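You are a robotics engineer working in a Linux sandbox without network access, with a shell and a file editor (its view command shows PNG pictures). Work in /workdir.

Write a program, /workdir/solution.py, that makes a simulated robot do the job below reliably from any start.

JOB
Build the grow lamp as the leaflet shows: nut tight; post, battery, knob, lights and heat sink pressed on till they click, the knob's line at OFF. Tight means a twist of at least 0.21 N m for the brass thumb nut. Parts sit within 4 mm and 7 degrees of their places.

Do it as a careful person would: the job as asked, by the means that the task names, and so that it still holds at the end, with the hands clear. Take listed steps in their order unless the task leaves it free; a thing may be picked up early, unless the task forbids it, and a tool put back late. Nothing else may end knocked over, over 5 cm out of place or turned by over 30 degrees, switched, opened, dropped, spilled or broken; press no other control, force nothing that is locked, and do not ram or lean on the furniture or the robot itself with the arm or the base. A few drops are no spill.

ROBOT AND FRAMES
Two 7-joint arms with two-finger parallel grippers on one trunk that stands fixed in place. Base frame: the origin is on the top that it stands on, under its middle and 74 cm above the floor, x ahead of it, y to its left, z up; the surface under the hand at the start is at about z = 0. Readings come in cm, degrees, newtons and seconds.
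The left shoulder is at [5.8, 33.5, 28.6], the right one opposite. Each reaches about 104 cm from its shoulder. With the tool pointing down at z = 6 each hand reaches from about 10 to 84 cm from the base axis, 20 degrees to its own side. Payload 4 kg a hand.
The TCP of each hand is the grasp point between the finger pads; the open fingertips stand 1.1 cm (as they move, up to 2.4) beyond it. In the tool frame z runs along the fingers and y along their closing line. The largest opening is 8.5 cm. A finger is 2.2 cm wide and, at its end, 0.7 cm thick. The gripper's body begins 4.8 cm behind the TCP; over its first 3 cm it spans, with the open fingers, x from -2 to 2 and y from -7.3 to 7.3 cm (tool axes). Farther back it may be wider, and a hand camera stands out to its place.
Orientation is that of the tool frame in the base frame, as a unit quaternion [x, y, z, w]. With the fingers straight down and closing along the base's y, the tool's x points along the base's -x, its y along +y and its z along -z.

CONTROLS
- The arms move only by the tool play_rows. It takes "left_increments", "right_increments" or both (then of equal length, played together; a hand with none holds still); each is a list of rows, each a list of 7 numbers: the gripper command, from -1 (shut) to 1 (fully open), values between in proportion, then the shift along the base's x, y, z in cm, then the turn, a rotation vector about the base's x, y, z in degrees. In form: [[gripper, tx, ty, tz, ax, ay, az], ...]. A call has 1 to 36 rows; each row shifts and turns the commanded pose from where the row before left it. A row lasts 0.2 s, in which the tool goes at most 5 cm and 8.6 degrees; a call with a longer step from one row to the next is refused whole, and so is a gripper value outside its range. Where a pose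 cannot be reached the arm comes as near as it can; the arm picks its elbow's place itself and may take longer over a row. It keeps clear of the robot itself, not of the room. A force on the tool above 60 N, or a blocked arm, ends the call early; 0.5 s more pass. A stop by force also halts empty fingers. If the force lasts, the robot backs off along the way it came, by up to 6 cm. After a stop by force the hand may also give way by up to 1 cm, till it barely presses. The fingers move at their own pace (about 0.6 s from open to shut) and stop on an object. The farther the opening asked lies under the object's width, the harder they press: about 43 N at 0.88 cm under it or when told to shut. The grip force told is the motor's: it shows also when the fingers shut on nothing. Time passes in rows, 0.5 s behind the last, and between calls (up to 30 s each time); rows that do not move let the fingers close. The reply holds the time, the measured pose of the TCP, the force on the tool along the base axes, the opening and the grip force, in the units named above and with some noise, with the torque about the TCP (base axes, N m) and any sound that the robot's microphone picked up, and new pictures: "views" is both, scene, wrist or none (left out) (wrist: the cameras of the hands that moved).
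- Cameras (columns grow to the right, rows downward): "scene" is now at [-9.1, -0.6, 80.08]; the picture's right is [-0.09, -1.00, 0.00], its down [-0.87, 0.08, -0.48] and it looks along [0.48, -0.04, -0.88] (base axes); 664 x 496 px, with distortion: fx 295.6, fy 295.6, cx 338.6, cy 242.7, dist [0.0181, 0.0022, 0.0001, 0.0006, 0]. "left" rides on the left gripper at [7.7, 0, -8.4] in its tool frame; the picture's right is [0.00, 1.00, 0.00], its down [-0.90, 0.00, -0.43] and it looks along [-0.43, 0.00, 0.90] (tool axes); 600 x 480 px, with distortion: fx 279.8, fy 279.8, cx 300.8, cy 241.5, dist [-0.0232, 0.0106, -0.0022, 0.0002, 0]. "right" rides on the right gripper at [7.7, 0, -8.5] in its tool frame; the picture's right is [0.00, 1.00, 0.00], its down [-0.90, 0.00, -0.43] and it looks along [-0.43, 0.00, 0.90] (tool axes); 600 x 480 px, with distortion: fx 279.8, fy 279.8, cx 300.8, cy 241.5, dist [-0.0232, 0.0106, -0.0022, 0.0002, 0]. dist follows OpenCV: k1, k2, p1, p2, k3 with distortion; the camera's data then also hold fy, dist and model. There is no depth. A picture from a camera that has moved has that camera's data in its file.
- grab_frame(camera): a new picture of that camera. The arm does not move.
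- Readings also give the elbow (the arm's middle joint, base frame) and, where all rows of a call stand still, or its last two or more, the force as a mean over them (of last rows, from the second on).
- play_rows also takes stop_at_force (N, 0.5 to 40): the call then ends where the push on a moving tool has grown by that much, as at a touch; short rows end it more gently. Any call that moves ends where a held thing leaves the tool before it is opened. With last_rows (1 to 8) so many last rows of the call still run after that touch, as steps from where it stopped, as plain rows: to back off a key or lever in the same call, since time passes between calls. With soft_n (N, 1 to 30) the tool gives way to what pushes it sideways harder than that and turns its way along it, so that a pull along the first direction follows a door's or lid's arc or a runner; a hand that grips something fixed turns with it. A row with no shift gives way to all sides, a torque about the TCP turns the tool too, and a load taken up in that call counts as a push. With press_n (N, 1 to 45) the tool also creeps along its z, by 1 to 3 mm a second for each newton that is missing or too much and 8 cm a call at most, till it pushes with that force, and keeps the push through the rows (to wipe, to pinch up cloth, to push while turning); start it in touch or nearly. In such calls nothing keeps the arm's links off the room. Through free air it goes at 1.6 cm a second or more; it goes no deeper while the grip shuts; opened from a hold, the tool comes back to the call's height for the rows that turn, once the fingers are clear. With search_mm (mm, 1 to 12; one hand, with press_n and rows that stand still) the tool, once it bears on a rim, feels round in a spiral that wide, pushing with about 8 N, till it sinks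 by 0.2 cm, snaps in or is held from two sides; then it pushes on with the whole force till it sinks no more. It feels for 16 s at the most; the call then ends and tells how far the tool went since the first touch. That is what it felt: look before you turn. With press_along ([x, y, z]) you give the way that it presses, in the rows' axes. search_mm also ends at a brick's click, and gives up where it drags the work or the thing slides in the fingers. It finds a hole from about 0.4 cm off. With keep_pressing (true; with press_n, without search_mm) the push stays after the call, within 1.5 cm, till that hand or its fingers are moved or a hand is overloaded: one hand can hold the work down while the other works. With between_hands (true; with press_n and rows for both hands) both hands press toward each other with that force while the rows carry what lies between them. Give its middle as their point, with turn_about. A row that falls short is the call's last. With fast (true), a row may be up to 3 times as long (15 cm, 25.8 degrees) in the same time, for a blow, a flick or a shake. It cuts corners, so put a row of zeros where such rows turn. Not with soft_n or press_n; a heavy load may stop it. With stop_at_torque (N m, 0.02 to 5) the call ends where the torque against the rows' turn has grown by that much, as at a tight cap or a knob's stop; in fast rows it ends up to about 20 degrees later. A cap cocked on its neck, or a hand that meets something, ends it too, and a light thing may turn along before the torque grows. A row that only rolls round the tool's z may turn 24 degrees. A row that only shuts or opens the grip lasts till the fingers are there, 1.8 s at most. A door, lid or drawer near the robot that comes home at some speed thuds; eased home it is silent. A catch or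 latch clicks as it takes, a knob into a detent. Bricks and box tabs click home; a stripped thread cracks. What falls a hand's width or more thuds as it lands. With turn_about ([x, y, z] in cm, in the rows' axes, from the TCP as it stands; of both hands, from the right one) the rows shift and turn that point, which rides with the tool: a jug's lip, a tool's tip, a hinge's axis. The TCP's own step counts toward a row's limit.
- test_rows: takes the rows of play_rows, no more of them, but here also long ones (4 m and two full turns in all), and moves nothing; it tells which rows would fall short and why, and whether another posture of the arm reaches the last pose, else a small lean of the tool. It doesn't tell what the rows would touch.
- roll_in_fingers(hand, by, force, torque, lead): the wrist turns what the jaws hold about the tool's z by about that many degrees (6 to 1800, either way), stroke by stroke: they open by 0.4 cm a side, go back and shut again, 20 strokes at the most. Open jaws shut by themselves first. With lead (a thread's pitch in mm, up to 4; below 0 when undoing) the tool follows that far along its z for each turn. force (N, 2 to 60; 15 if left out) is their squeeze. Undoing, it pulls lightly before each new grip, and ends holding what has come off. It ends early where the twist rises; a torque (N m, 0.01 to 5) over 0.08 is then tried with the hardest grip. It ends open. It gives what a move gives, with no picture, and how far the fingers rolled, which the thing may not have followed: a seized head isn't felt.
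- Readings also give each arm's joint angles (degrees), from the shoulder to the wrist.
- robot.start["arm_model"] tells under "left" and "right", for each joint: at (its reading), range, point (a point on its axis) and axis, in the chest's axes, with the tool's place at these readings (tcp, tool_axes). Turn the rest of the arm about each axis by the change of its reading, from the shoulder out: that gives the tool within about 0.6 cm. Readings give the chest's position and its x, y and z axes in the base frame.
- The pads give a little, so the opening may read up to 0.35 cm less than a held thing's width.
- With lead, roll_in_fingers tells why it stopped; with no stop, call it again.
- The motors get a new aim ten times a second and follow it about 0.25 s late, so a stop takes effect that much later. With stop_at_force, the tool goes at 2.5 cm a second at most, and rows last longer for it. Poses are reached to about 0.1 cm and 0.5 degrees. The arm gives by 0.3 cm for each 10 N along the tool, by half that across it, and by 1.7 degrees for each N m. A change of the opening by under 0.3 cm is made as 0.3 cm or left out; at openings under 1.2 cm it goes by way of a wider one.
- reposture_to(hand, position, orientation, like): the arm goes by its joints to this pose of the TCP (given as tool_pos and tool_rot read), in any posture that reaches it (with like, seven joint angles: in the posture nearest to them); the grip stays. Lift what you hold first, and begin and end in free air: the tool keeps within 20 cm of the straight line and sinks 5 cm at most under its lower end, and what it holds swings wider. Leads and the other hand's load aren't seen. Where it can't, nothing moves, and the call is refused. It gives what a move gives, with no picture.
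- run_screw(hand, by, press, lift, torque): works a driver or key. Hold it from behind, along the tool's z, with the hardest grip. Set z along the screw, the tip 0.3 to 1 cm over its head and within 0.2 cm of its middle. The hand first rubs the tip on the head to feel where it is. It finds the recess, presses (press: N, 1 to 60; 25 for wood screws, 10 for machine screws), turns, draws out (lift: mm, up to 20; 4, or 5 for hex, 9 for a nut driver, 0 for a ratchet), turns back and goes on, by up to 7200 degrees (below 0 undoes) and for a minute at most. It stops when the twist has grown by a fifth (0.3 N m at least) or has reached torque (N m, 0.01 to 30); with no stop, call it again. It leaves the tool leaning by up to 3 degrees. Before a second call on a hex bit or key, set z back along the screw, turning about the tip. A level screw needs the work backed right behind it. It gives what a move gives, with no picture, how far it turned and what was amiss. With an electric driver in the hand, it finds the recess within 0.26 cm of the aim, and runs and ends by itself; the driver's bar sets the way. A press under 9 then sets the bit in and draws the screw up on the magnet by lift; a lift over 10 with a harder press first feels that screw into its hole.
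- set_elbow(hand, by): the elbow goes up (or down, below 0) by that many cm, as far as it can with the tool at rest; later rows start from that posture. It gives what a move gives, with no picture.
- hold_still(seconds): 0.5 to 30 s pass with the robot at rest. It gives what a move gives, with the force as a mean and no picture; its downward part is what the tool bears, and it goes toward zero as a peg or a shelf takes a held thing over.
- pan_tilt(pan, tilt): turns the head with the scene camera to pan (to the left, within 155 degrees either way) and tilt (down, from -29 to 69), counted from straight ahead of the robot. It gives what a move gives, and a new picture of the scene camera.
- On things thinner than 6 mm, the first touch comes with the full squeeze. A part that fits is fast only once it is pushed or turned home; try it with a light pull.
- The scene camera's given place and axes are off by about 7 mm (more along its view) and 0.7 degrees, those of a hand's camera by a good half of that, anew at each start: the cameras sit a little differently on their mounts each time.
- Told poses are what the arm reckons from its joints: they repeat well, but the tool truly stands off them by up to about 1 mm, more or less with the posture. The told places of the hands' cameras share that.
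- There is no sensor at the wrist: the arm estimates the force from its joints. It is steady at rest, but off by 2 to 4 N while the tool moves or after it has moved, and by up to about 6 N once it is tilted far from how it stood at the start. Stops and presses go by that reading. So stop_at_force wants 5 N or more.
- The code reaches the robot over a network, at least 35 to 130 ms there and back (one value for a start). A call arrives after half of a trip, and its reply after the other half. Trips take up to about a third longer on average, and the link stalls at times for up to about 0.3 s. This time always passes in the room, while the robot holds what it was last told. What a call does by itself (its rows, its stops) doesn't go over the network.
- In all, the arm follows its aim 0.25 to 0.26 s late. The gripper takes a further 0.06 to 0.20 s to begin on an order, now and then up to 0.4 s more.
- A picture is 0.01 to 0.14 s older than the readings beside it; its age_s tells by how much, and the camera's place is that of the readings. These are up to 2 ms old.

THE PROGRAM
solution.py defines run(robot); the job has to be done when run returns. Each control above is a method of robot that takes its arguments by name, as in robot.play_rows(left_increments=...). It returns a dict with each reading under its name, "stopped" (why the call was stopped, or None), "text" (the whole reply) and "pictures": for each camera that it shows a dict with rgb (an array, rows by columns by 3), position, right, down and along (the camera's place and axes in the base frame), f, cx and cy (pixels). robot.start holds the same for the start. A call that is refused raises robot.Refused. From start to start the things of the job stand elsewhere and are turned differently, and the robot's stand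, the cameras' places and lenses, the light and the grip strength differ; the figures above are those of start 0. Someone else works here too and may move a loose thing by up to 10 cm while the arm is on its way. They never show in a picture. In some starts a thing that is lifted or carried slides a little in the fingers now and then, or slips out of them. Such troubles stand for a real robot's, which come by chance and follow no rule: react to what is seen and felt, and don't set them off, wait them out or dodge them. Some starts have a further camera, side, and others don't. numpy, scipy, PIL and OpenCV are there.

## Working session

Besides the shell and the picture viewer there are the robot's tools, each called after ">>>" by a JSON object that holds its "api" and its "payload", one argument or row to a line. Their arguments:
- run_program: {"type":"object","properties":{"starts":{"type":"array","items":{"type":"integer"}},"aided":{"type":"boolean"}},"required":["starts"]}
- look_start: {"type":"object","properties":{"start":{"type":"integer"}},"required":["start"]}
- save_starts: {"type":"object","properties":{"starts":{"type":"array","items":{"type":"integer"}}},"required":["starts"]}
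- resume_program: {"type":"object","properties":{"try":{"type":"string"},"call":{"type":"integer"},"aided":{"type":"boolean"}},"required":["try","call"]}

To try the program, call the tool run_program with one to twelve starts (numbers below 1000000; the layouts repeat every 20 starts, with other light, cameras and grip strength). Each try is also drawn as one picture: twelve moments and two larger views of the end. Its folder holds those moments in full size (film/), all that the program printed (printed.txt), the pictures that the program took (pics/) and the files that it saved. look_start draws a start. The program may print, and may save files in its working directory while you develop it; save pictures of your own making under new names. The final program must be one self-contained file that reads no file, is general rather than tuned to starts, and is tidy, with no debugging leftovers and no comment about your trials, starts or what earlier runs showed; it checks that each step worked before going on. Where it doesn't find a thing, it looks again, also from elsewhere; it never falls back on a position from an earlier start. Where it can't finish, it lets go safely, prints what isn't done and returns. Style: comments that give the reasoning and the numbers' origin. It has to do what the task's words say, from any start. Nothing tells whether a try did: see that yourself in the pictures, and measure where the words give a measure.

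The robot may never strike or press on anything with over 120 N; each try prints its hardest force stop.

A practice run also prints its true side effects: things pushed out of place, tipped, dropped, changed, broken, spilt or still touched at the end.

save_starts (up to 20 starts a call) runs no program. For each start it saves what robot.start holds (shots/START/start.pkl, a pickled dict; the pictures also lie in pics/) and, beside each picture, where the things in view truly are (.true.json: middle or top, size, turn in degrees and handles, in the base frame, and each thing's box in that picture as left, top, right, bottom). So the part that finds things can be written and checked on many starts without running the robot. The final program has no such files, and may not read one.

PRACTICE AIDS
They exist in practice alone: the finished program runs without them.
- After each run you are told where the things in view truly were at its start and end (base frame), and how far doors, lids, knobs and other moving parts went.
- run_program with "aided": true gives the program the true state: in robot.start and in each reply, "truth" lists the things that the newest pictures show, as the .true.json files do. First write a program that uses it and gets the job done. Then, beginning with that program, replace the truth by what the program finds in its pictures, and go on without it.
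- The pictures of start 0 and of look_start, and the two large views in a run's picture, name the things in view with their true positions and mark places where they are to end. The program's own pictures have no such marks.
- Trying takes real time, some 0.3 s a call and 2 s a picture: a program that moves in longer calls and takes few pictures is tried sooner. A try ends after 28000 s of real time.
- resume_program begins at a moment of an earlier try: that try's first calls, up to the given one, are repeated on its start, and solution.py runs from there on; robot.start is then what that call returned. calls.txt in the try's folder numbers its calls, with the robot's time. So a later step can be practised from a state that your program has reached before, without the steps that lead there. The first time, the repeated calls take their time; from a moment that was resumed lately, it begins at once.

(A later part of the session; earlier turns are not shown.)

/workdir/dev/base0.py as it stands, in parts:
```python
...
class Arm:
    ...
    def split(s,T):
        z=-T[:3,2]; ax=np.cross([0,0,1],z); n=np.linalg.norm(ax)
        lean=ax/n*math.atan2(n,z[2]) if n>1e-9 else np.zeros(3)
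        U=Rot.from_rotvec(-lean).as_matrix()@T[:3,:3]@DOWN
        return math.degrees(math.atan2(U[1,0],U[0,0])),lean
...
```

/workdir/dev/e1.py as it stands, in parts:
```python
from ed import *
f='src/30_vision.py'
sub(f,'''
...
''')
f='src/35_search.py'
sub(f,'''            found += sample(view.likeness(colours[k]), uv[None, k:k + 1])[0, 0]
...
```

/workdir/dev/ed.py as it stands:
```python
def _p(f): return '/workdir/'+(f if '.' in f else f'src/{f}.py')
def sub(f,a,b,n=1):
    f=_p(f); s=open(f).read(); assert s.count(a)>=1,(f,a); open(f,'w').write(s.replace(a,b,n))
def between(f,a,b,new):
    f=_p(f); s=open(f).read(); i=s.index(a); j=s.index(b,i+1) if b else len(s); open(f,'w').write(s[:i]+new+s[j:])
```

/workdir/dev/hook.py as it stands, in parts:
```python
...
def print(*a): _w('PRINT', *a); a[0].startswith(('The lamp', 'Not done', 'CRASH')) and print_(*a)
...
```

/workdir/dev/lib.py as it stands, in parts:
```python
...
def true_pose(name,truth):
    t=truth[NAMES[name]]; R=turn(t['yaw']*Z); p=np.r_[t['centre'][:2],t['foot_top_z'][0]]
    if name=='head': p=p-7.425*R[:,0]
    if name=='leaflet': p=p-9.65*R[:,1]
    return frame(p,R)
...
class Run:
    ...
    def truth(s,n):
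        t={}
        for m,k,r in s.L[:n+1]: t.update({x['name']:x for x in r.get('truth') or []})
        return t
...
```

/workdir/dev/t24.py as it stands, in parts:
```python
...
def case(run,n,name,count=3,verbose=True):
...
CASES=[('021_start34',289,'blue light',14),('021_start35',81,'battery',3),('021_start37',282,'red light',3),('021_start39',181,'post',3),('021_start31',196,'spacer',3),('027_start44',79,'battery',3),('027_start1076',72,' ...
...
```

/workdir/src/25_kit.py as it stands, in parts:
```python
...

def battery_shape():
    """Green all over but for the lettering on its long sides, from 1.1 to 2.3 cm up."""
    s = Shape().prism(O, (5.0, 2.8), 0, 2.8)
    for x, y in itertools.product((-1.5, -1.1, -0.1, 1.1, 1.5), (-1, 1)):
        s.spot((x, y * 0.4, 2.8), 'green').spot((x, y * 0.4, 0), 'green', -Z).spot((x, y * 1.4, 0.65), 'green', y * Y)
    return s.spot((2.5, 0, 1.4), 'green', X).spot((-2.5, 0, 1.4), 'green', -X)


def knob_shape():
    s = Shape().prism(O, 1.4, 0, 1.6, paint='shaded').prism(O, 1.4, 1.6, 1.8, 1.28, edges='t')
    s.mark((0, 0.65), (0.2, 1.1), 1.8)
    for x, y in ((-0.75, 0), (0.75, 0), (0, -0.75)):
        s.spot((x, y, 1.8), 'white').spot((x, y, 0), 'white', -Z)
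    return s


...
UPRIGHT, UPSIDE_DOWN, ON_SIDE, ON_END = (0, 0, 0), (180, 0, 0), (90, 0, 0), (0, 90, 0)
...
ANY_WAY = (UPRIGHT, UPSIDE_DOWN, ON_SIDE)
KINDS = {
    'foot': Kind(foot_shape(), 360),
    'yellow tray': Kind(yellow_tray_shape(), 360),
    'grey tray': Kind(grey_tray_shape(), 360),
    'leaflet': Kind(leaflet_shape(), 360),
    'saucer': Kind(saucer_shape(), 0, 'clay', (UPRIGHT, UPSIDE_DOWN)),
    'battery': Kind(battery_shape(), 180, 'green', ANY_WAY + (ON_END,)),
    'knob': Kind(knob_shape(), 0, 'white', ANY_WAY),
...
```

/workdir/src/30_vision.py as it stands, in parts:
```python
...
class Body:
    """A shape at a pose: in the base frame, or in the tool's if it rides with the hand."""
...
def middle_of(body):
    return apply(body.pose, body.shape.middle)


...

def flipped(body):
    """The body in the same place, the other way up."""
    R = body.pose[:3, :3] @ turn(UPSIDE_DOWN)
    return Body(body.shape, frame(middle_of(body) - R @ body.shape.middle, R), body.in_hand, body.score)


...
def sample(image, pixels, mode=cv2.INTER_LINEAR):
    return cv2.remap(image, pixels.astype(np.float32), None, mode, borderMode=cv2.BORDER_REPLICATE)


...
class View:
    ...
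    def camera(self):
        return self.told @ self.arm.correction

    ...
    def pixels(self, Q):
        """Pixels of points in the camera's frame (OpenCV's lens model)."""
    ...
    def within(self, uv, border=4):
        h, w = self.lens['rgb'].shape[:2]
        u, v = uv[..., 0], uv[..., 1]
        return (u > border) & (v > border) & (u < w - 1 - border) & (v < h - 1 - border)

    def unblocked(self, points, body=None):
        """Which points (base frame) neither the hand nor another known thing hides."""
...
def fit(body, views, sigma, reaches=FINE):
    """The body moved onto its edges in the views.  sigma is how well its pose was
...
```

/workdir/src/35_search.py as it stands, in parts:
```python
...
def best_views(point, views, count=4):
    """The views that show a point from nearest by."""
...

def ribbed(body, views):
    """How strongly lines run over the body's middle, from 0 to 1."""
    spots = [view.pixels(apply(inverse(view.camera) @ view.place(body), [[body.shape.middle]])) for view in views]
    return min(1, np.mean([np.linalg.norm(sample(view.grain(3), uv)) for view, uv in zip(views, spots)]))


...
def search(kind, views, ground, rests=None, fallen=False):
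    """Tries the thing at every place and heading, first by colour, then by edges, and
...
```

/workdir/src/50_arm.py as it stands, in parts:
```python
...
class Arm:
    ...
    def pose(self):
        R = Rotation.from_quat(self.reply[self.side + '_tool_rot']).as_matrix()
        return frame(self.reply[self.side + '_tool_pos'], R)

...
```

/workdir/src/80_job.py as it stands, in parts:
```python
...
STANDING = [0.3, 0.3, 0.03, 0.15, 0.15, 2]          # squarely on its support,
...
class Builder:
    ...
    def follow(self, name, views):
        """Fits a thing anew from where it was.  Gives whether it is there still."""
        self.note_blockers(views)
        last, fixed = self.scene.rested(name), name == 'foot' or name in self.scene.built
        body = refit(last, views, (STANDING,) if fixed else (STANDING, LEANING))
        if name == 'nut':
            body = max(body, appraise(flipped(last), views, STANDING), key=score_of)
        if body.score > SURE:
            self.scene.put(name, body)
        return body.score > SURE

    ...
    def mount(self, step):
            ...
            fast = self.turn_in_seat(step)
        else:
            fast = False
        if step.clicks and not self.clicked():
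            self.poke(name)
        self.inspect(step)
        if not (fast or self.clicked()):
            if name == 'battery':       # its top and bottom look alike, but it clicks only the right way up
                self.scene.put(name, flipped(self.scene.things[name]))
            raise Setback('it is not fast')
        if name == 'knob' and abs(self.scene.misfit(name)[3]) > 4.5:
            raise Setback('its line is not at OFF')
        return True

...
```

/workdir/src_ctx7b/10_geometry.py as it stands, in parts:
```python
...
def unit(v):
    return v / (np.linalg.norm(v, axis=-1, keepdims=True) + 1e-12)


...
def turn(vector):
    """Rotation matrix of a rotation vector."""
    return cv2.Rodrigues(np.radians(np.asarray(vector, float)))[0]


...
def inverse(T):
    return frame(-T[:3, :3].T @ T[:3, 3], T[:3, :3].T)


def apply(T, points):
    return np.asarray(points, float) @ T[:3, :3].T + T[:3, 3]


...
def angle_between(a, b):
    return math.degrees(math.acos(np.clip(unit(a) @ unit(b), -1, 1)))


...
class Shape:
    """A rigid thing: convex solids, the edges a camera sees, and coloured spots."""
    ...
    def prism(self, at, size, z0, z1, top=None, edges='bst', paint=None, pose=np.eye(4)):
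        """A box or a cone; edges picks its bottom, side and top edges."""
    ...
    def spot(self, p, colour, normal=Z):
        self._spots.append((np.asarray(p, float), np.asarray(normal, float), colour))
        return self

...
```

```bash
cd /workdir/dev; cat > t26.py <<'E'
"""natural troubles in logged runs"""
import glob,re,sys,collections,numpy as np
out=collections.defaultdict(list)
for f in sorted(glob.glob('/workdir/runs/0[1-9]*/log.txt')):
    run=f.split('/')[-2]; k=int(run.split('start')[1]); L=open(f).read().split('\n'); ev=[]; last=None; part=None; done=0; inj=False
    for i,l in enumerate(L):
        m=re.search(r'== PLAN ([a-z ]+?) (left|right)',l)
        if m: part=m[1]; last=None
        if 'DONE' in l: done+=1; inj=False
        if 'INJECTED' in l: inj=True
        if 'left the tool' in l and not inj and 'search_mm' not in l: ev.append(f'DROP {part}')
        m=re.search(r'held .* tool \[(.*?)\] T\[(.*?)\] y\S+ t(\d+)',l)
        if m:
            t=np.array(m[1].split(),float)
            if last is not None and np.linalg.norm(t-last)>.25: ev.append(f'slide {part} {np.linalg.norm(t-last):.1f}')
            last=t
        m=re.search(r'follow ([a-z ]+) 1 \w+ \[(.*?)\].* T\[(.*?)\]',l)
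        if m and 'old' not in l and not inj and 'PLAN' in L[i-1] and np.linalg.norm((np.array(m[2].split(),float)-np.array(m[3].split(','),float))[:2])>1.5: ev.append(f'moved {m[1]}')
    out[k%20].append(f"{run.replace('_start',':')}({done})"+(str(ev) if ev else ''))
for k in sorted(out): print(k,*out[k])
E
python3 t26.py | sed "s/'//g"
```

```text
0 013:0(9) 019:0(11)[moved head]
1 012:1(0) 014:1(0) 015:1(6)[slide nut 0.6] 019:1(11)
2 014:2(11)[slide blue light 0.3] 019:2(11)
3 014:3(9)[slide white light 0.5, slide white light 1.5, slide white light 0.4, slide white light 0.9] 015:3(11) 020:23(11) 027:1003(11)[moved heat sink, slide heat sink 0.5]
4 014:4(7) 015:4(6)[slide post 0.5, DROP nut] 018:4(11)[DROP nut] 027:24(11) 027:44(1)[DROP battery, slide battery 0.4]
5 014:5(11) 019:5(11) 027:1025(11)[slide post 2.1, moved post]
6 014:6(0) 015:6(11) 020:26(11)
7 015:7(6)[moved nut] 019:7(11) 027:47(11)
8 012:8(0) 015:8(11)[slide head 0.5, slide blue light 0.5] 020:28(3)
9 015:9(11) 020:29(8) 027:49(11)
10 012:10(0) 015:10(1)[moved battery] 018:10(11)[moved battery, slide head 0.7] 021:30(7)[slide head 0.3]
11 012:11(0) 015:11(10)[slide white light 0.5] 019:11(11)[slide head 0.5] 021:31(5)
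12 012:12(0) 019:12(11) 021:32(11)
13 012:13(0) 019:13(11) 021:33(9) 027:1093(11)
14 012:14(0) 019:14(11) 021:34(8)
15 012:15(0) 015:15(2) 019:15(11) 021:35(1)
16 012:16(0) 020:16(3)[moved battery, slide battery 0.4] 021:36(1)[moved battery] 027:1076(11)[moved battery] 027:36(11)[moved head]
17 012:17(0) 020:17(2) 021:37(7)[slide battery 0.4]
18 012:18(0) 020:18(7) 021:38(11) 027:1018(11)
19 012:19(0) 020:19(11)[moved nut] 021:39(3)
```

```bash
cd /workdir/dev; python3 - <<'E'
from ed import *
sub('30_vision','''def flipped(body):
    """The body in the same place, the other way up."""
    R = body.pose[:3, :3] @ turn(UPSIDE_DOWN)
''','''def rolled(body, angle):
    """The body in the same place, turned about its own x."""
    R = body.pose[:3, :3] @ turn(angle * X)
''')
sub('80_job',"flipped(last)","rolled(last, 180)")
sub('80_job',"flipped(self.scene.things[name])","rolled(self.scene.things[name], 180)")
between('25_kit','def battery_shape','def knob_shape','''def battery_shape():
    """Green all over but for the lettering on its long sides."""
    s = Shape().prism(O, (5.0, 2.8), 0, 2.8)
    for x, y in itertools.product((-2.15, 2.15), (-1, 1)):
        s.spot((x, y * 0.8, 2.8), 'green').spot((x, y * 0.8, 0), 'green', -Z).spot((x, y * 1.4, 1.4), 'green', y * Y)
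    return s.spot((2.5, 0, 1.4), 'green', X).spot((-2.5, 0, 1.4), 'green', -X)


# The strokes of "7.4 V", as (x, z) on the battery's -y side.
LETTERING = (((-1.85, 2.18), (-1.15, 2.18), (-1.62, 1.15)), ((-0.8, 1.15), (-0.8, 1.25)),
             ((0.1, 1.15), (0.1, 2.2), (-0.5, 1.43), (0.3, 1.43)), ((0.98, 2.2), (1.4, 1.15), (1.83, 2.2)))


''')
sub('25_kit',"'green', ANY_WAY + (ON_END,))","'green', (UPRIGHT, ON_END))")
sub('35_search','''def ribbed(''','''def lettered(battery, views):
    """How clearly the lettering stands upright on the battery's sides: about 1 if it is in
    plain sight, 0 if not.  Only this tells the battery's top from its other long faces."""
    x, z = np.mgrid[-2.1:2.11:0.1, 0.4:2.41:0.1].reshape(2, -1)
    strokes = np.vstack([np.linspace(a, b, 12) for line in LETTERING for a, b in itertools.pairwise(line)])
    ink = np.exp(-(cdist(np.c_[x, z], strokes).min(1) / 0.22) ** 2)
    terms, clarity = np.c_[ink, np.ones(len(x)), x, z, z * z], 0.0       # the rest takes up glare and shade
    for view, side in itertools.product(views, (1, -1)):
        P = apply(battery.pose, np.c_[side * x, np.full(len(x), -1.4 * side), z])
        uv = view.pixels(apply(inverse(view.camera), P))
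        slope = -side * unit(view.camera[:3, 3] - P.mean(0)) @ battery.pose[:3, 1]
        seen = view.within(uv) & view.unblocked(P, battery)
        if slope > 0.15 and seen.mean() > 0.6:
            paleness = sample(view.tones, uv[None, seen])[0, :, :2].sum(1)
            clarity += min(slope / 0.4, 1) * np.linalg.lstsq(terms[seen], paleness, rcond=None)[0][0]
    return clarity


def ribbed(''')
E
cat > t27.py <<'E'
from t24 import *
def show(tag,body,views): print(tag,f'n{len(views)} t{angle_between(body.pose[:3,2],Z):.0f}',np.array([lettered(rolled(body,a),views) for a in (0,90,180,270)]),flush=True)
for c in (CASES[1],CASES[5],CASES[6]):
    b,st,views=case(*c,verbose=True); show(c[0],b.scene.things['battery'],views)
for run in ('027_start1076','027_start44','027_start36','027_start1003','027_start1018','027_start1093','027_start47','021_start38'):
    R=Run(run); views=[R.view(k) for k in sorted(R.files)[:14]]; tr=R.truth(sorted(R.files)[13]); body=Body(KINDS['battery'].shape,true_pose('battery',tr)); near=best_views(middle_of(body),views); body=fit(body,near,STANDING); show(run+' survey',body,near)
    rs=[r for r in R.R if r['name']=='battery' and r['kind']=='follow' and r['ok'] and r['views']==1][:5]
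    print('    ',*[np.array([lettered(rolled(Body(body.shape,r['pose']),a),[R.view(r['n'])]) for a in (0,90,180,270)]) for r in rs])
E
python3 t27.py
```

```text
021_start35 battery T [27.7, 3.2, 2.1] 83 | [27.7  3.3  2.1] t17 s0.86 ; [27.6  3.1  1.6] t0 s0.55
021_start35 n3 t15 [-0.01  0.68 -0.    2.11]
027_start44 battery T [14.8, 11.2, 1.4] 180 | [14.9 11.3  1.3] t0 s0.89
027_start44 n3 t0 [ 0.27  0.01  0.86 -0.01]
027_start1076 battery T [28.0, 16.2, 1.8] 0 | [28.  16.3  1.7] t0 s0.87
027_start1076 n3 t0 [ 0.49 -0.02  0.21 -0.02]
027_start1076 survey n4 t0 [ 1.28 -0.01  0.39 -0.  ]
     [ 1.11 -0.03  0.28 -0.02] [ 1.1  -0.03  0.28 -0.02] [ 0.   -0.01  0.   -0.01] [ 0.   -0.01  0.   -0.01] [0.   0.01 0.   0.01]
027_start44 survey n4 t0 [ 1.14 -0.01  0.38 -0.02]
     [ 0. -0.  0.  0.] [ 0. -0.  0.  0.] [0. 0. 0. 0.] [0.   0.01 0.   0.02] [ 0.   -0.01  0.   -0.  ]
027_start36 survey n4 t0 [ 1.13 -0.    0.45 -0.  ]
     [ 0.   -0.01  0.    0.  ] [ 0.   -0.01  0.    0.  ] [ 0.    0.    0.   -0.01]
027_start1003 survey n4 t0 [ 1.14 -0.04  0.35 -0.05]
     [0.   0.01 0.   0.01] [ 0. -0.  0. -0.] [0.   0.01 0.   0.01]
027_start1018 survey n4 t0 [ 1.16 -0.02  0.41  0.  ]
     [ 0.    0.    0.   -0.01] [ 0.   -0.01  0.   -0.  ] [ 0.   -0.01  0.    0.01]
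027_start1093 survey n4 t0 [1.11 0.   0.38 0.  ]
     [0.   0.01 0.   0.  ] [0. 0. 0. 0.] [0.   0.02 0.   0.02]
027_start47 survey n4 t0 [ 1.13 -0.01  0.42 -0.  ]
     [ 0. -0.  0. -0.] [ 0.   -0.01  0.    0.  ] [ 0.   -0.01  0.   -0.  ]
021_start38 survey n4 t0 [ 1.2  -0.01  0.34 -0.01]
     [0.   0.   0.   0.01] [0.   0.01 0.   0.01] [ 0.    0.01  0.   -0.  ]
```

```bash
cd /workdir; ls; wc -l src/*.py
```

```text
__pycache__
dev
mk.sh
pics
runs
shots
solution.py
src
src_ctx4
src_ctx6a
src_ctx7a
src_ctx7b
start0
view
   228 src/10_geometry.py
    45 src/20_shapes.py
   231 src/25_kit.py
   310 src/30_vision.py
   251 src/35_search.py
   205 src/50_arm.py
   138 src/60_scene.py
   169 src/70_plan.py
   586 src/80_job.py
  2163 total
```

```bash
cd /workdir; cat src/10_geometry.py src/20_shapes.py src/25_kit.py
```

```text
import itertools
import math
from dataclasses import dataclass, replace
from functools import cached_property, lru_cache

import cv2
import numpy as np
from scipy.ndimage import maximum_filter
from scipy.spatial.distance import cdist
from scipy.spatial.transform import Rotation

# ---------------------------------------------------------------- geometry
# Lengths are in cm and angles in degrees.  A pose is a 4 x 4 matrix.

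X, Y, Z = np.eye(3)
DOWN = np.diag([-1.0, 1.0, -1.0])       # fingers down, camera towards the robot


def unit(v):
    return v / (np.linalg.norm(v, axis=-1, keepdims=True) + 1e-12)


def wrap(angle, period=360.0):
    return (angle + period / 2) % period - period / 2


def turn(vector):
    """Rotation matrix of a rotation vector."""
    return cv2.Rodrigues(np.radians(np.asarray(vector, float)))[0]


def turn_of(R):
    return Rotation.from_matrix(R).as_rotvec(degrees=True)


def frame(p=(0, 0, 0), R=np.eye(3)):
    T = np.eye(4)
    T[:3, :3], T[:3, 3] = R, p
    return T


def inverse(T):
    return frame(-T[:3, :3].T @ T[:3, 3], T[:3, :3].T)


def apply(T, points):
    return np.asarray(points, float) @ T[:3, :3].T + T[:3, 3]


def shifted(T, by):
    return frame(T[:3, 3] + by, T[:3, :3])


def nudged(T, step):
    """T after a small shift and turn (six numbers) about its own origin."""
    return frame(T[:3, 3] + step[:3], turn(step[3:]) @ T[:3, :3])


def offset(A, B):
    """The shift and turn (six numbers) that take pose A to pose B."""
    return np.r_[B[:3, 3] - A[:3, 3], turn_of(B[:3, :3] @ A[:3, :3].T)]


def heading(v):
    return math.degrees(math.atan2(v[1], v[0]))


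def angle_between(a, b):
    return math.degrees(math.acos(np.clip(unit(a) @ unit(b), -1, 1)))


def turn_onto(a, b):
    """The least rotation that takes direction a to direction b."""
    return turn(unit(np.cross(a, b)) * angle_between(a, b))


def aim(yaw, lean=0.0):
    """Tool pointing down, turned by yaw and leant about its closing line
    (above 0 the wrist moves to the camera's side)."""
    return turn(yaw * Z) @ turn(-lean * Y) @ DOWN


class Shape:
    """A rigid thing: convex solids, the edges a camera sees, and coloured spots."""

    def __init__(self):
        self.solids, self.hull, self._edges, self._spots = [], [], [], []

    def line(self, a, b, side, other=None, smooth=False):
        """An edge between faces with the normals side and other.  A smooth one
        (a facet border of a round face) shows only where it is the outline."""
        a, b = np.asarray(a, float), np.asarray(b, float)
        length = np.linalg.norm(b - a)
        n = int(length / 0.3) + 1
        rest = np.r_[(b - a) / n, side, side if other is None else other, smooth]
        self._edges += [np.r_[a + (b - a) * (i + 0.5) / n, rest] for i in range(n)]

    @staticmethod
    def outline(at, size, z):
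        """Corners of a rectangle (size is a pair) or a circle (size is its radius)."""
        if np.ndim(size):
            xy = np.array([[1, 1], [-1, 1], [-1, -1], [1, -1]]) * np.asarray(size) / 2
        else:
            a = np.linspace(0, 2 * np.pi, 72 if size > 2 else 32, endpoint=False)
            xy = size * np.c_[np.cos(a), np.sin(a)]
        return np.c_[xy + at, np.full(len(xy), z)]

    def mark(self, at, size, z, up=1):
        """The rim of a hole or a label on a level face."""
        ring = self.outline(at, size, z)
        for a, b in zip(ring, np.roll(ring, -1, 0)):
            self.line(a, b, up * Z)
        return self

    def rounding(self, size, z, radius):
        """The outline of a box's rounded top edges."""
        for t in np.radians([0, 22.5, 45, 67.5, 90]):
            ring = self.outline((0, 0), np.subtract(size, 2 * radius * (1 - math.sin(t))),
                                z - radius * (1 - math.cos(t)))
            for a, b in zip(ring, np.roll(ring, -1, 0)):
                out = unit(np.cross(b - a, Z))
                self.line(a, b, *(math.sin(t + d) * out + math.cos(t + d) * Z
                                  for d in (-np.pi / 16, np.pi / 16)), smooth=True)
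        return self

    def prism(self, at, size, z0, z1, top=None, edges='bst', paint=None, pose=np.eye(4)):
        """A box or a cone; edges picks its bottom, side and top edges."""
        low = apply(pose, self.outline(at, size, z0))
        high = apply(pose, self.outline(at, size if top is None else top, z1))
        up, n = pose[:3, 2], len(low)
        sides = unit(np.cross(np.roll(low, -1, 0) - low, high - low))
        for i in range(n if edges else 0):
            j = (i + 1) % n
            if 'b' in edges:
                self.line(low[i], low[j], sides[i], -up)
            if 't' in edges:
                self.line(high[i], high[j], sides[i], up)
            if 's' in edges:
                self.line(low[i], high[i], sides[i], sides[i - 1], smooth=n > 4)
        some = slice(None, None, max(1, n // 16))
        normals = np.vstack([sides[some], up, -up])
        anchors = np.vstack([low[some], high[0], low[0]])
        self.solids.append((normals, (normals * anchors).sum(1)))
        self.hull.append((low[some], high[some]))
        if paint:
            for i in range(0, n, max(1, n // 8)):
                j = (i + 1) % n
                self.spot((low[i] + low[j] + high[i] + high[j]) / 4, paint, sides[i])
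        return self

    def spot(self, p, colour, normal=Z):
        self._spots.append((np.asarray(p, float), np.asarray(normal, float), colour))
        return self

    def spots_round(self, radius, z, colour, up=1):
        for p in self.outline((0, 0), radius, z)[::4 if radius <= 2 else 9]:
            self.spot(p, colour, up * Z)
        return self

    @cached_property
    def edges(self):
        e = np.array(self._edges)
        return e[:, 0:3], e[:, 3:6], e[:, 6:9], e[:, 9:12], e[:, 12] > 0

    @cached_property
    def spots(self):
        return tuple(np.array(column) for column in zip(*self._spots))

    @cached_property
    def corners(self):
        return np.vstack([np.vstack(pair) for pair in self.hull])

    @cached_property
    def middle(self):
        return (self.corners.min(0) + self.corners.max(0)) / 2

    @cached_property
    def radius(self):
        return np.linalg.norm(self.corners - self.middle, axis=1).max()

    @cached_property
    def skin(self):
        """Points along the solids' edges, a centimetre apart at most."""
        points = []
        for low, high in self.hull:
            for a, b in zip(np.vstack([low, high, low]),
                            np.vstack([np.roll(low, 1, 0), np.roll(high, 1, 0), high])):
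                points.append(np.linspace(a, b, int(np.linalg.norm(b - a)) + 2))
        points = np.vstack(points)
        return points[np.unique(np.round(points / 0.35), axis=0, return_index=True)[1]]

    def gaps(self, points):
        """How far each point is outside each solid (at least), below 0 inside."""
        return np.array([(points @ n.T - d).max(1) for n, d in self.solids])

    def way_out(self, points, way, margin=0.0):
        """How far each point must go that way to be past the shape, grown by margin."""
        need = np.zeros(len(points))
        for n, d in self.solids:
            slope = n @ way
            slope[np.abs(slope) < 1e-6] = 1e-6
            cross = (d + margin - points @ n.T) / slope
            enter, leave = cross[:, slope < 0].max(1), cross[:, slope > 0].min(1)
            need = np.maximum(need, np.where(enter < leave, leave, 0))
        return need

    def hides(self, points, eye, margin=-0.02):
        """Which points the solids, grown by margin, hide from the eye."""
        hidden = np.zeros(len(points), bool)
        rays = unit(points - eye)
        if not (np.linalg.norm(np.cross(rays, self.middle - eye), axis=1) < self.radius + 0.5).any():
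            return hidden
        for n, d in self.solids:
            here, there = points @ n.T - d - margin, eye @ n.T - d - margin
            cross = here / (here - there + 1e-12)
            enter = np.where(here > 0, np.where(there > 0, 2, cross), 0).max(1)
            leave = np.where((here <= 0) & (there > 0), cross, 1).min(1)
            hidden |= enter < leave
        return hidden


def facing(edges, eye):
    """Which edge samples show from the eye (or from each of many eyes)."""
    P, _, A, B, smooth = edges
    a = eye @ A.T > (P * A).sum(1)
    b = eye @ B.T > (P * B).sum(1)
    return np.where(smooth, a ^ b, a | b)


# ---------------------------------------------------------------- the hand

def knuckle(width):
    """(y, z) of a finger's outer pivot: its 5.75 cm link swings about (1.32, -7.75)."""
    sine = (min(width, 8.5) / 2 - 0.55) / 5.75
    return 1.32 + 5.75 * sine, -7.75 + 5.75 * math.sqrt(1 - sine * sine)


def fingertip(width):
    """How far the fingertips stand beyond the TCP: 1.1 cm open, 2.4 cm shut."""
    return knuckle(width)[1] + 4.45


def bar(shape, a, b, breadth, thickness):
    """Adds a link from a to b, both (y, z) in the tool frame."""
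    a, b = np.r_[0, a], np.r_[0, b]
    w = unit(b - a)
    shape.prism((0, 0), (breadth, thickness), -0.4, np.linalg.norm(b - a) + 0.4, edges='',
                pose=frame(a, np.c_[X, np.cross(w, X), w]))


@lru_cache(maxsize=None)
def gripper(width, whole=False):
    """The hand at an opening, measured in pictures that the other hand took of it:
    what its own camera sees of it, or the whole with cameras and wrist, a little large."""
    shape, tip = Shape(), fingertip(width)
    y, z = knuckle(width)
    swing = math.asin((y - 1.32) / 5.75) - math.asin(3.7 / 5.75)
    crank = (3.06 + 3.17 * math.cos(swing + 0.12), -8.35 - 3.17 * math.sin(swing + 0.12))
    for s in (1, -1):
        shape.prism((0, s * (width / 2 + 0.37)), (2.2, 0.74), tip - 3.8, tip, edges='')
        shape.prism((0, s * (width / 2 + 0.95)), (1.5, 0.6), tip - 3.8, tip - 0.7, edges='')
        bar(shape, (s * 1.32, -7.75), (s * y, z), 3.9, 1.2)
        bar(shape, (s * y, z + 0.2), (s * (y + 1.8), z - 0.65), 2.7, 1.2)
        bar(shape, (s * (y + 1.8), z - 0.65), (s * crank[0], crank[1]), 2.7, 1.2)
    shape.prism((0, 0), (6.0, 8.4), -10.0, -6.5, top=(3.0, 4.0), edges='')
    shape.prism((0, 0), 4.1, -13.0, -10.0, edges='')
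    if whole:
        shape.prism((0, 0), (3.1, 4.2), -1.55, 1.55, edges='', pose=frame((8.3, 0, -9.75), turn(-25 * Y)))     # the camera
        shape.prism((5.6, 0), (4.0, 4.2), -13.0, -9.9, edges='')        # its strut
        shape.prism((-4.4, 0), (2.8, 4.0), -12.5, -7.8, edges='')       # the cable's plug
        shape.prism((2.4, 0), (13.6, 10.4), -17.5, -13.0, edges='')
        shape.prism((0, 0), (10.0, 10.0), -36.0, -17.5, edges='')
    return shape


# ---------------------------------------------------------------- the kit
# Sizes were measured in close-up pictures.  Each thing's origin is at its bottom,
# and in the finished lamp all of them have the foot's heading.

DECK = 1.2                  # the foot's top
SOCKET, RING, BAY, PIN = (-8.5, 2.5), (1.5, 2.0), (-7.5, -4.2), (8.5, -4.2)
HOLES = {'red': 6.2, 'blue': 10.0, 'white': 13.8}       # along the head, as its labels say
HEAD_TOP = 1.38
TRAY_FLOOR = 0.4
STANDS = {'post': (5.5, 2.0), 'spacer': (-6.0, -8.0)}       # holder and peg on the yellow tray
O = (0, 0)


def foot_shape():
    s = Shape().prism(O, (22.7, 13.7), 0, DECK, edges='').rounding((23, 14), DECK, 0.3)
    s.prism(SOCKET, (3.09, 3.09), DECK, 4.6).mark(SOCKET, (2.27, 2.27), 4.6)
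    s.prism(RING, 3.74, DECK, 1.72, edges='bt').mark(RING, 3.54, 1.72)
    s.prism(BAY, (5.7, 3.5), DECK, 2.0).mark(BAY, (5.16, 2.96), 2.0)
    s.prism(PIN, 0.27, DECK, 2.2, edges='st')
    for x, y in itertools.product((-10, -4, 6, 10), (-1.2, 2, 6)):
        s.spot((x, y, DECK), 'olive')
    return s


def tray_shape(colour):
    s = Shape().prism(O, (24, 28), 0, TRAY_FLOOR, edges='')
    for k, (length, out) in enumerate(((25, 14.5), (29, 12.5)) * 2):
        side = frame(R=turn(90 * k * Z))
        s.prism((0, out - 0.35), (length - 1, 0.7), 0, 1.45, edges='', pose=side)
        s.line(*apply(side, [(x, out, 1.35) for x in (2 - length / 2, length / 2 - 2)]), Z)
        for x in (-0.4, -0.15, 0.15, 0.4):
            s.spot(apply(side, (x * length, out - 1.8, TRAY_FLOOR)), colour)
    return s


def yellow_tray_shape():
    """With the post's holder and the spacer's peg."""
    s = tray_shape('yellow').prism(STANDS['post'], (3.3, 3.3), TRAY_FLOOR, 3.4, paint='wood')
    return s.prism(STANDS['spacer'], 0.33, TRAY_FLOOR, 1.4, edges='t')


def grey_tray_shape():
    """With three wooden rings for the lights."""
    s = tray_shape('grey')
    for x in (-6.5, 0, 6.5):
        s.prism((x, -8.5), 1.6, TRAY_FLOOR, 1.4, paint='wood')
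    return s


def leaflet_shape():
    """An A3 sheet on a stand, leaning back from its lower edge."""
    board = frame(0.35 * Z, turn(-27 * X))
    s = Shape().prism((0, 0.15), (42, 0.3), 0, 29.7, pose=board).prism((0, 3), (40, 4), 0, 0.2, edges='')
    for x, z in itertools.product((-20.3, 20.3), (4, 9, 14)):
        s.spot(apply(board, (x, 0, z)), 'paper', -board[:3, 1])
    for x in np.linspace(-20, 20, 9):       # the bare table just before it tells its depth
        s.spot(apply(board, (x, 0, 0.4)), 'paper', -board[:3, 1]).spot((x, -0.8, 0), 'wood')
    return s.spot((-22.5, 1, 0), 'wood').spot((22.5, 1, 0), 'wood')


def head_shape():
    s = Shape().prism(O, (2.7, 2.7), 0, 2.0).mark(O, (1.22, 1.22), 2.0).mark(O, (1.22, 1.22), 0, -1)
    s.prism((2.55, 0), (2.4, 1.75), 0, 1.72, edges='t')
    s.prism((10, 0), (12.4, 4.8), 0, HEAD_TOP)
    for x in HOLES.values():
        s.mark((x, 0), 0.95, HEAD_TOP).mark((x, 0), 0.95, 0, -1)
        s.spot((x, 1.7, HEAD_TOP), 'white').spot((x, 1.7, 0), 'white', -Z).spot((x, -1.7, 0), 'white', -Z)
    for x, colour in ((HOLES['red'], 'line'), (HOLES['blue'], 'label')):
        s.mark((x, -1.86), (3.18, 1.13), HEAD_TOP)
        s.spot((x - 1.2, -1.86, HEAD_TOP), colour).spot((x + 1.2, -1.86, HEAD_TOP), colour)
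    for x in (4.33, 15.67):
        s.prism((x, 0), (0.3, 3.73), HEAD_TOP, 1.87, edges='t')
    return s.spot((2.5, 0, 1.72), 'white').spot((2.5, 0, 0), 'white', -Z)


def sink_shape():
    """A hollow lid with eight fins; of the inner ones only the ends show well."""
    s = Shape().prism(O, (12.3, 4.7), 0, 1.6, edges='bs', paint='black').mark(O, (11.8, 4.2), 0, -1)
    fins = np.linspace(-2.25, 2.25, 8)
    for y in fins[[0, -1]]:
        s.prism((0, y), (12.3, 0.2), 1.6, 2.4, edges='st')
    for x in (-6.15, 6.15):
        for a, b in zip(fins, fins[1:]):
            s.line((x, a + 0.1, 1.6), (x, b - 0.1, 1.6), Z, x * X)
        for y in fins[1:-1]:
            s.line((x, y - 0.1, 2.4), (x, y + 0.1, 2.4), Z, x * X)
            for side in (-0.1, 0.1):
                s.line((x, y + side, 1.6), (x, y + side, 2.4), side * Y, x * X)
    for x, y in itertools.product((-5.3, -2, 2, 5.3), (-1.3, 1.3)):
        s.spot((x, y, 2.0), 'black').spot((x, y, 0), 'black', -Z)
    return s


def post_shape():
    s = Shape().prism(O, (1.8, 1.8), 0, 12.0, edges='bs').prism(O, (2.7, 2.7), 12.0, 12.5)
    s.prism(O, (1.2, 1.2), 12.5, 14.35).prism(O, 0.35, 14.35, 16.6, edges='st')
    for side in (X, Y, -X, -Y):
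        s.spot(side + 12.5 * Z, 'steel')
        for z in (4.5, 7.5, 10.5):
            s.spot(0.9 * side + z * Z, 'steel', side)
    return s


def battery_shape():
    """Green all over but for the lettering on its long sides."""
    s = Shape().prism(O, (5.0, 2.8), 0, 2.8)
    for x, y in itertools.product((-2.15, 2.15), (-1, 1)):
        s.spot((x, y * 0.8, 2.8), 'green').spot((x, y * 0.8, 0), 'green', -Z).spot((x, y * 1.4, 1.4), 'green', y * Y)
    return s.spot((2.5, 0, 1.4), 'green', X).spot((-2.5, 0, 1.4), 'green', -X)


# The strokes of "7.4 V", as (x, z) on the battery's -y side.
LETTERING = (((-1.85, 2.18), (-1.15, 2.18), (-1.62, 1.15)), ((-0.8, 1.15), (-0.8, 1.25)),
             ((0.1, 1.15), (0.1, 2.2), (-0.5, 1.43), (0.3, 1.43)), ((0.98, 2.2), (1.4, 1.15), (1.83, 2.2)))


def knob_shape():
    s = Shape().prism(O, 1.4, 0, 1.6, paint='shaded').prism(O, 1.4, 1.6, 1.8, 1.28, edges='t')
    s.mark((0, 0.65), (0.2, 1.1), 1.8)
    for x, y in ((-0.75, 0), (0.75, 0), (0, -0.75)):
        s.spot((x, y, 1.8), 'white').spot((x, y, 0), 'white', -Z)
    return s


def washer_shape(radius, bore, z0, z1, colour):
    s = Shape().prism(O, radius, z0, z1, paint=colour).mark(O, bore, z1)
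    return s.spots_round((radius + bore) / 2, z1, colour).spots_round((radius + bore) / 2, z0, colour, -1)


def nut_shape():
    return washer_shape(1.5, 0.42, 0.4, 1.4, 'brass').prism(O, 0.85, 0, 0.4, edges='bs').mark(O, 0.42, 0, -1)


def saucer_shape():
    s = Shape().prism(O, 3.12, 0, 2.0, 3.9, paint='clay').mark(O, 3.47, 2.0)
    return s.spots_round(2.1, 2.0, 'clay').spots_round(2.1, 0, 'clay', -1)


def light_shape(colour):
    s = Shape().prism(O, 1.3, 1.0, 2.2, paint='shaded' if colour == 'white' else colour)
    s.prism(O, 0.88, 0.3, 1.0, edges='s', paint='cream').prism(O, 0.58, 0, 0.3, 0.88, edges='bs')
    return s.spots_round(0.7, 2.2, colour).spot((0, 0, 2.2), colour).spots_round(0.3, 0, 'cream', -1)


UPRIGHT, UPSIDE_DOWN, ON_SIDE, ON_END = (0, 0, 0), (180, 0, 0), (90, 0, 0), (0, 90, 0)
ON_STEM = (59, 0, 0)        # a light on the rims of its cap and its stem


@dataclass(eq=False)
class Kind:
    """What is known of a thing before it is seen."""
    shape: Shape
    period: float               # the turn about its z after which it is the same; 0 if round
    colour: str = None          # a colour that always shows near its middle
    rests: tuple = (UPRIGHT,)   # the ways that it can lie,
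    propped: tuple = ()         # and lean on something after a fall, if it is long


ANY_WAY = (UPRIGHT, UPSIDE_DOWN, ON_SIDE)
KINDS = {
    'foot': Kind(foot_shape(), 360),
    'yellow tray': Kind(yellow_tray_shape(), 360),
    'grey tray': Kind(grey_tray_shape(), 360),
    'leaflet': Kind(leaflet_shape(), 360),
    'saucer': Kind(saucer_shape(), 0, 'clay', (UPRIGHT, UPSIDE_DOWN)),
    'battery': Kind(battery_shape(), 180, 'green', (UPRIGHT, ON_END)),
    'knob': Kind(knob_shape(), 0, 'white', ANY_WAY),
    'post': Kind(post_shape(), 90, None, (UPRIGHT, (88, 0, 0)), ((68, 0, 0), (110, 0, 0))),
    'head': Kind(head_shape(), 360, 'white', ANY_WAY + ((-90, 0, 0),)),
    'spacer': Kind(washer_shape(1.1, 0.65, 0, 0.8, 'dark'), 0, 'dark', (UPRIGHT, ON_SIDE)),
    'nut': Kind(nut_shape(), 0, 'brass', ANY_WAY),
    **{colour + ' light': Kind(light_shape(colour), 0, colour, ANY_WAY + (ON_STEM,)) for colour in HOLES},
    'heat sink': Kind(sink_shape(), 180, 'black', ANY_WAY),
}


@dataclass(eq=False)
class Hold:
    """A way to take a part: across width, with the pads on the band from low to high."""
    width: float
    low: float
    high: float
    yaws: tuple = (0,)      # of the tool about the part's z, besides those that symmetry gives
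    x: float = 0.0
    cost: float = 0.0

    @property
    def middle(self):
        return np.array([self.x, 0, (self.low + self.high) / 2])


@dataclass(eq=False)
class Step:
    """One step of the leaflet."""
    part: str
    on: str             # what carries it
    seat: tuple         # where its origin ends, in that thing's frame
    entry: float        # how far above that it first meets anything,
    lodged: float       # below what height it has found its way in,
    proud: float        # and at what height it rests under a light push
    holds: tuple
    period: int = 0     # it may be seated at any multiple of this turn; 0 at any turn
    clicks: bool = True

    @property
    def spins(self):
        return [frame(R=turn(angle * Z)) for angle in range(0, 360, self.period or 15)]

    @property
    def unmarked(self):
        """The step for a part that is only moved about, when the knob's line is no matter."""
        return replace(self, period=0, holds=[replace(self.holds[0], yaws=(0,))]) if self.part == 'knob' else self


STEPS = (
    Step('saucer', 'foot', (*RING, DECK), 0.5, 0.22, 0, (Hold(7.8, 0.7, 2.0),), clicks=False),
    Step('battery', 'foot', (*BAY, DECK), 0.8, 0.35, 0.1, (Hold(2.8, 1.1, 2.8), Hold(5.0, 1.1, 2.8, (90,), cost=0.5)), 180),
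    Step('knob', 'foot', (*PIN, DECK), 1.0, 0.55, 0.2, (Hold(2.8, 0.35, 1.6, tuple(range(0, 360, 15))),), 360),
    Step('post', 'foot', (*SOCKET, DECK), 3.4, 0.7, 0.15, (Hold(1.2, 12.6, 14.35), Hold(1.8, 8.5, 11.0, cost=2)), 90),
    Step('head', 'post', (0, 0, 12.5), 4.1, 1.2, 0,
         (Hold(2.7, 0.35, 2.0, (0, 180)), Hold(4.8, 0.2, 1.38, (0, 180), 7.4, 1.5)), 360, clicks=False),
    Step('spacer', 'head', (0, 0, 2.0), 2.1, 1.4, 0, (Hold(2.2, 0.15, 0.8),), clicks=False),
    Step('nut', 'head', (0, 0, 2.8), 1.3, 1.08, 0.8, (Hold(3.0, 0.4, 1.4),), clicks=False),
    *(Step(colour + ' light', 'head', (x, 0, HEAD_TOP - 1.0), 1.0, 0.68, 0.4, (Hold(2.6, 1.15, 2.2),))
      for colour, x in HOLES.items()),
    Step('heat sink', 'head', (10, 0, HEAD_TOP), 1.15, 0.45, 0.15, (Hold(4.7, 0.5, 2.4),), 180),
)
STEP_OF = {step.part: step for step in STEPS}
DROOP = 2.5         # degrees by which the head hangs on the post till the nut is tight
```

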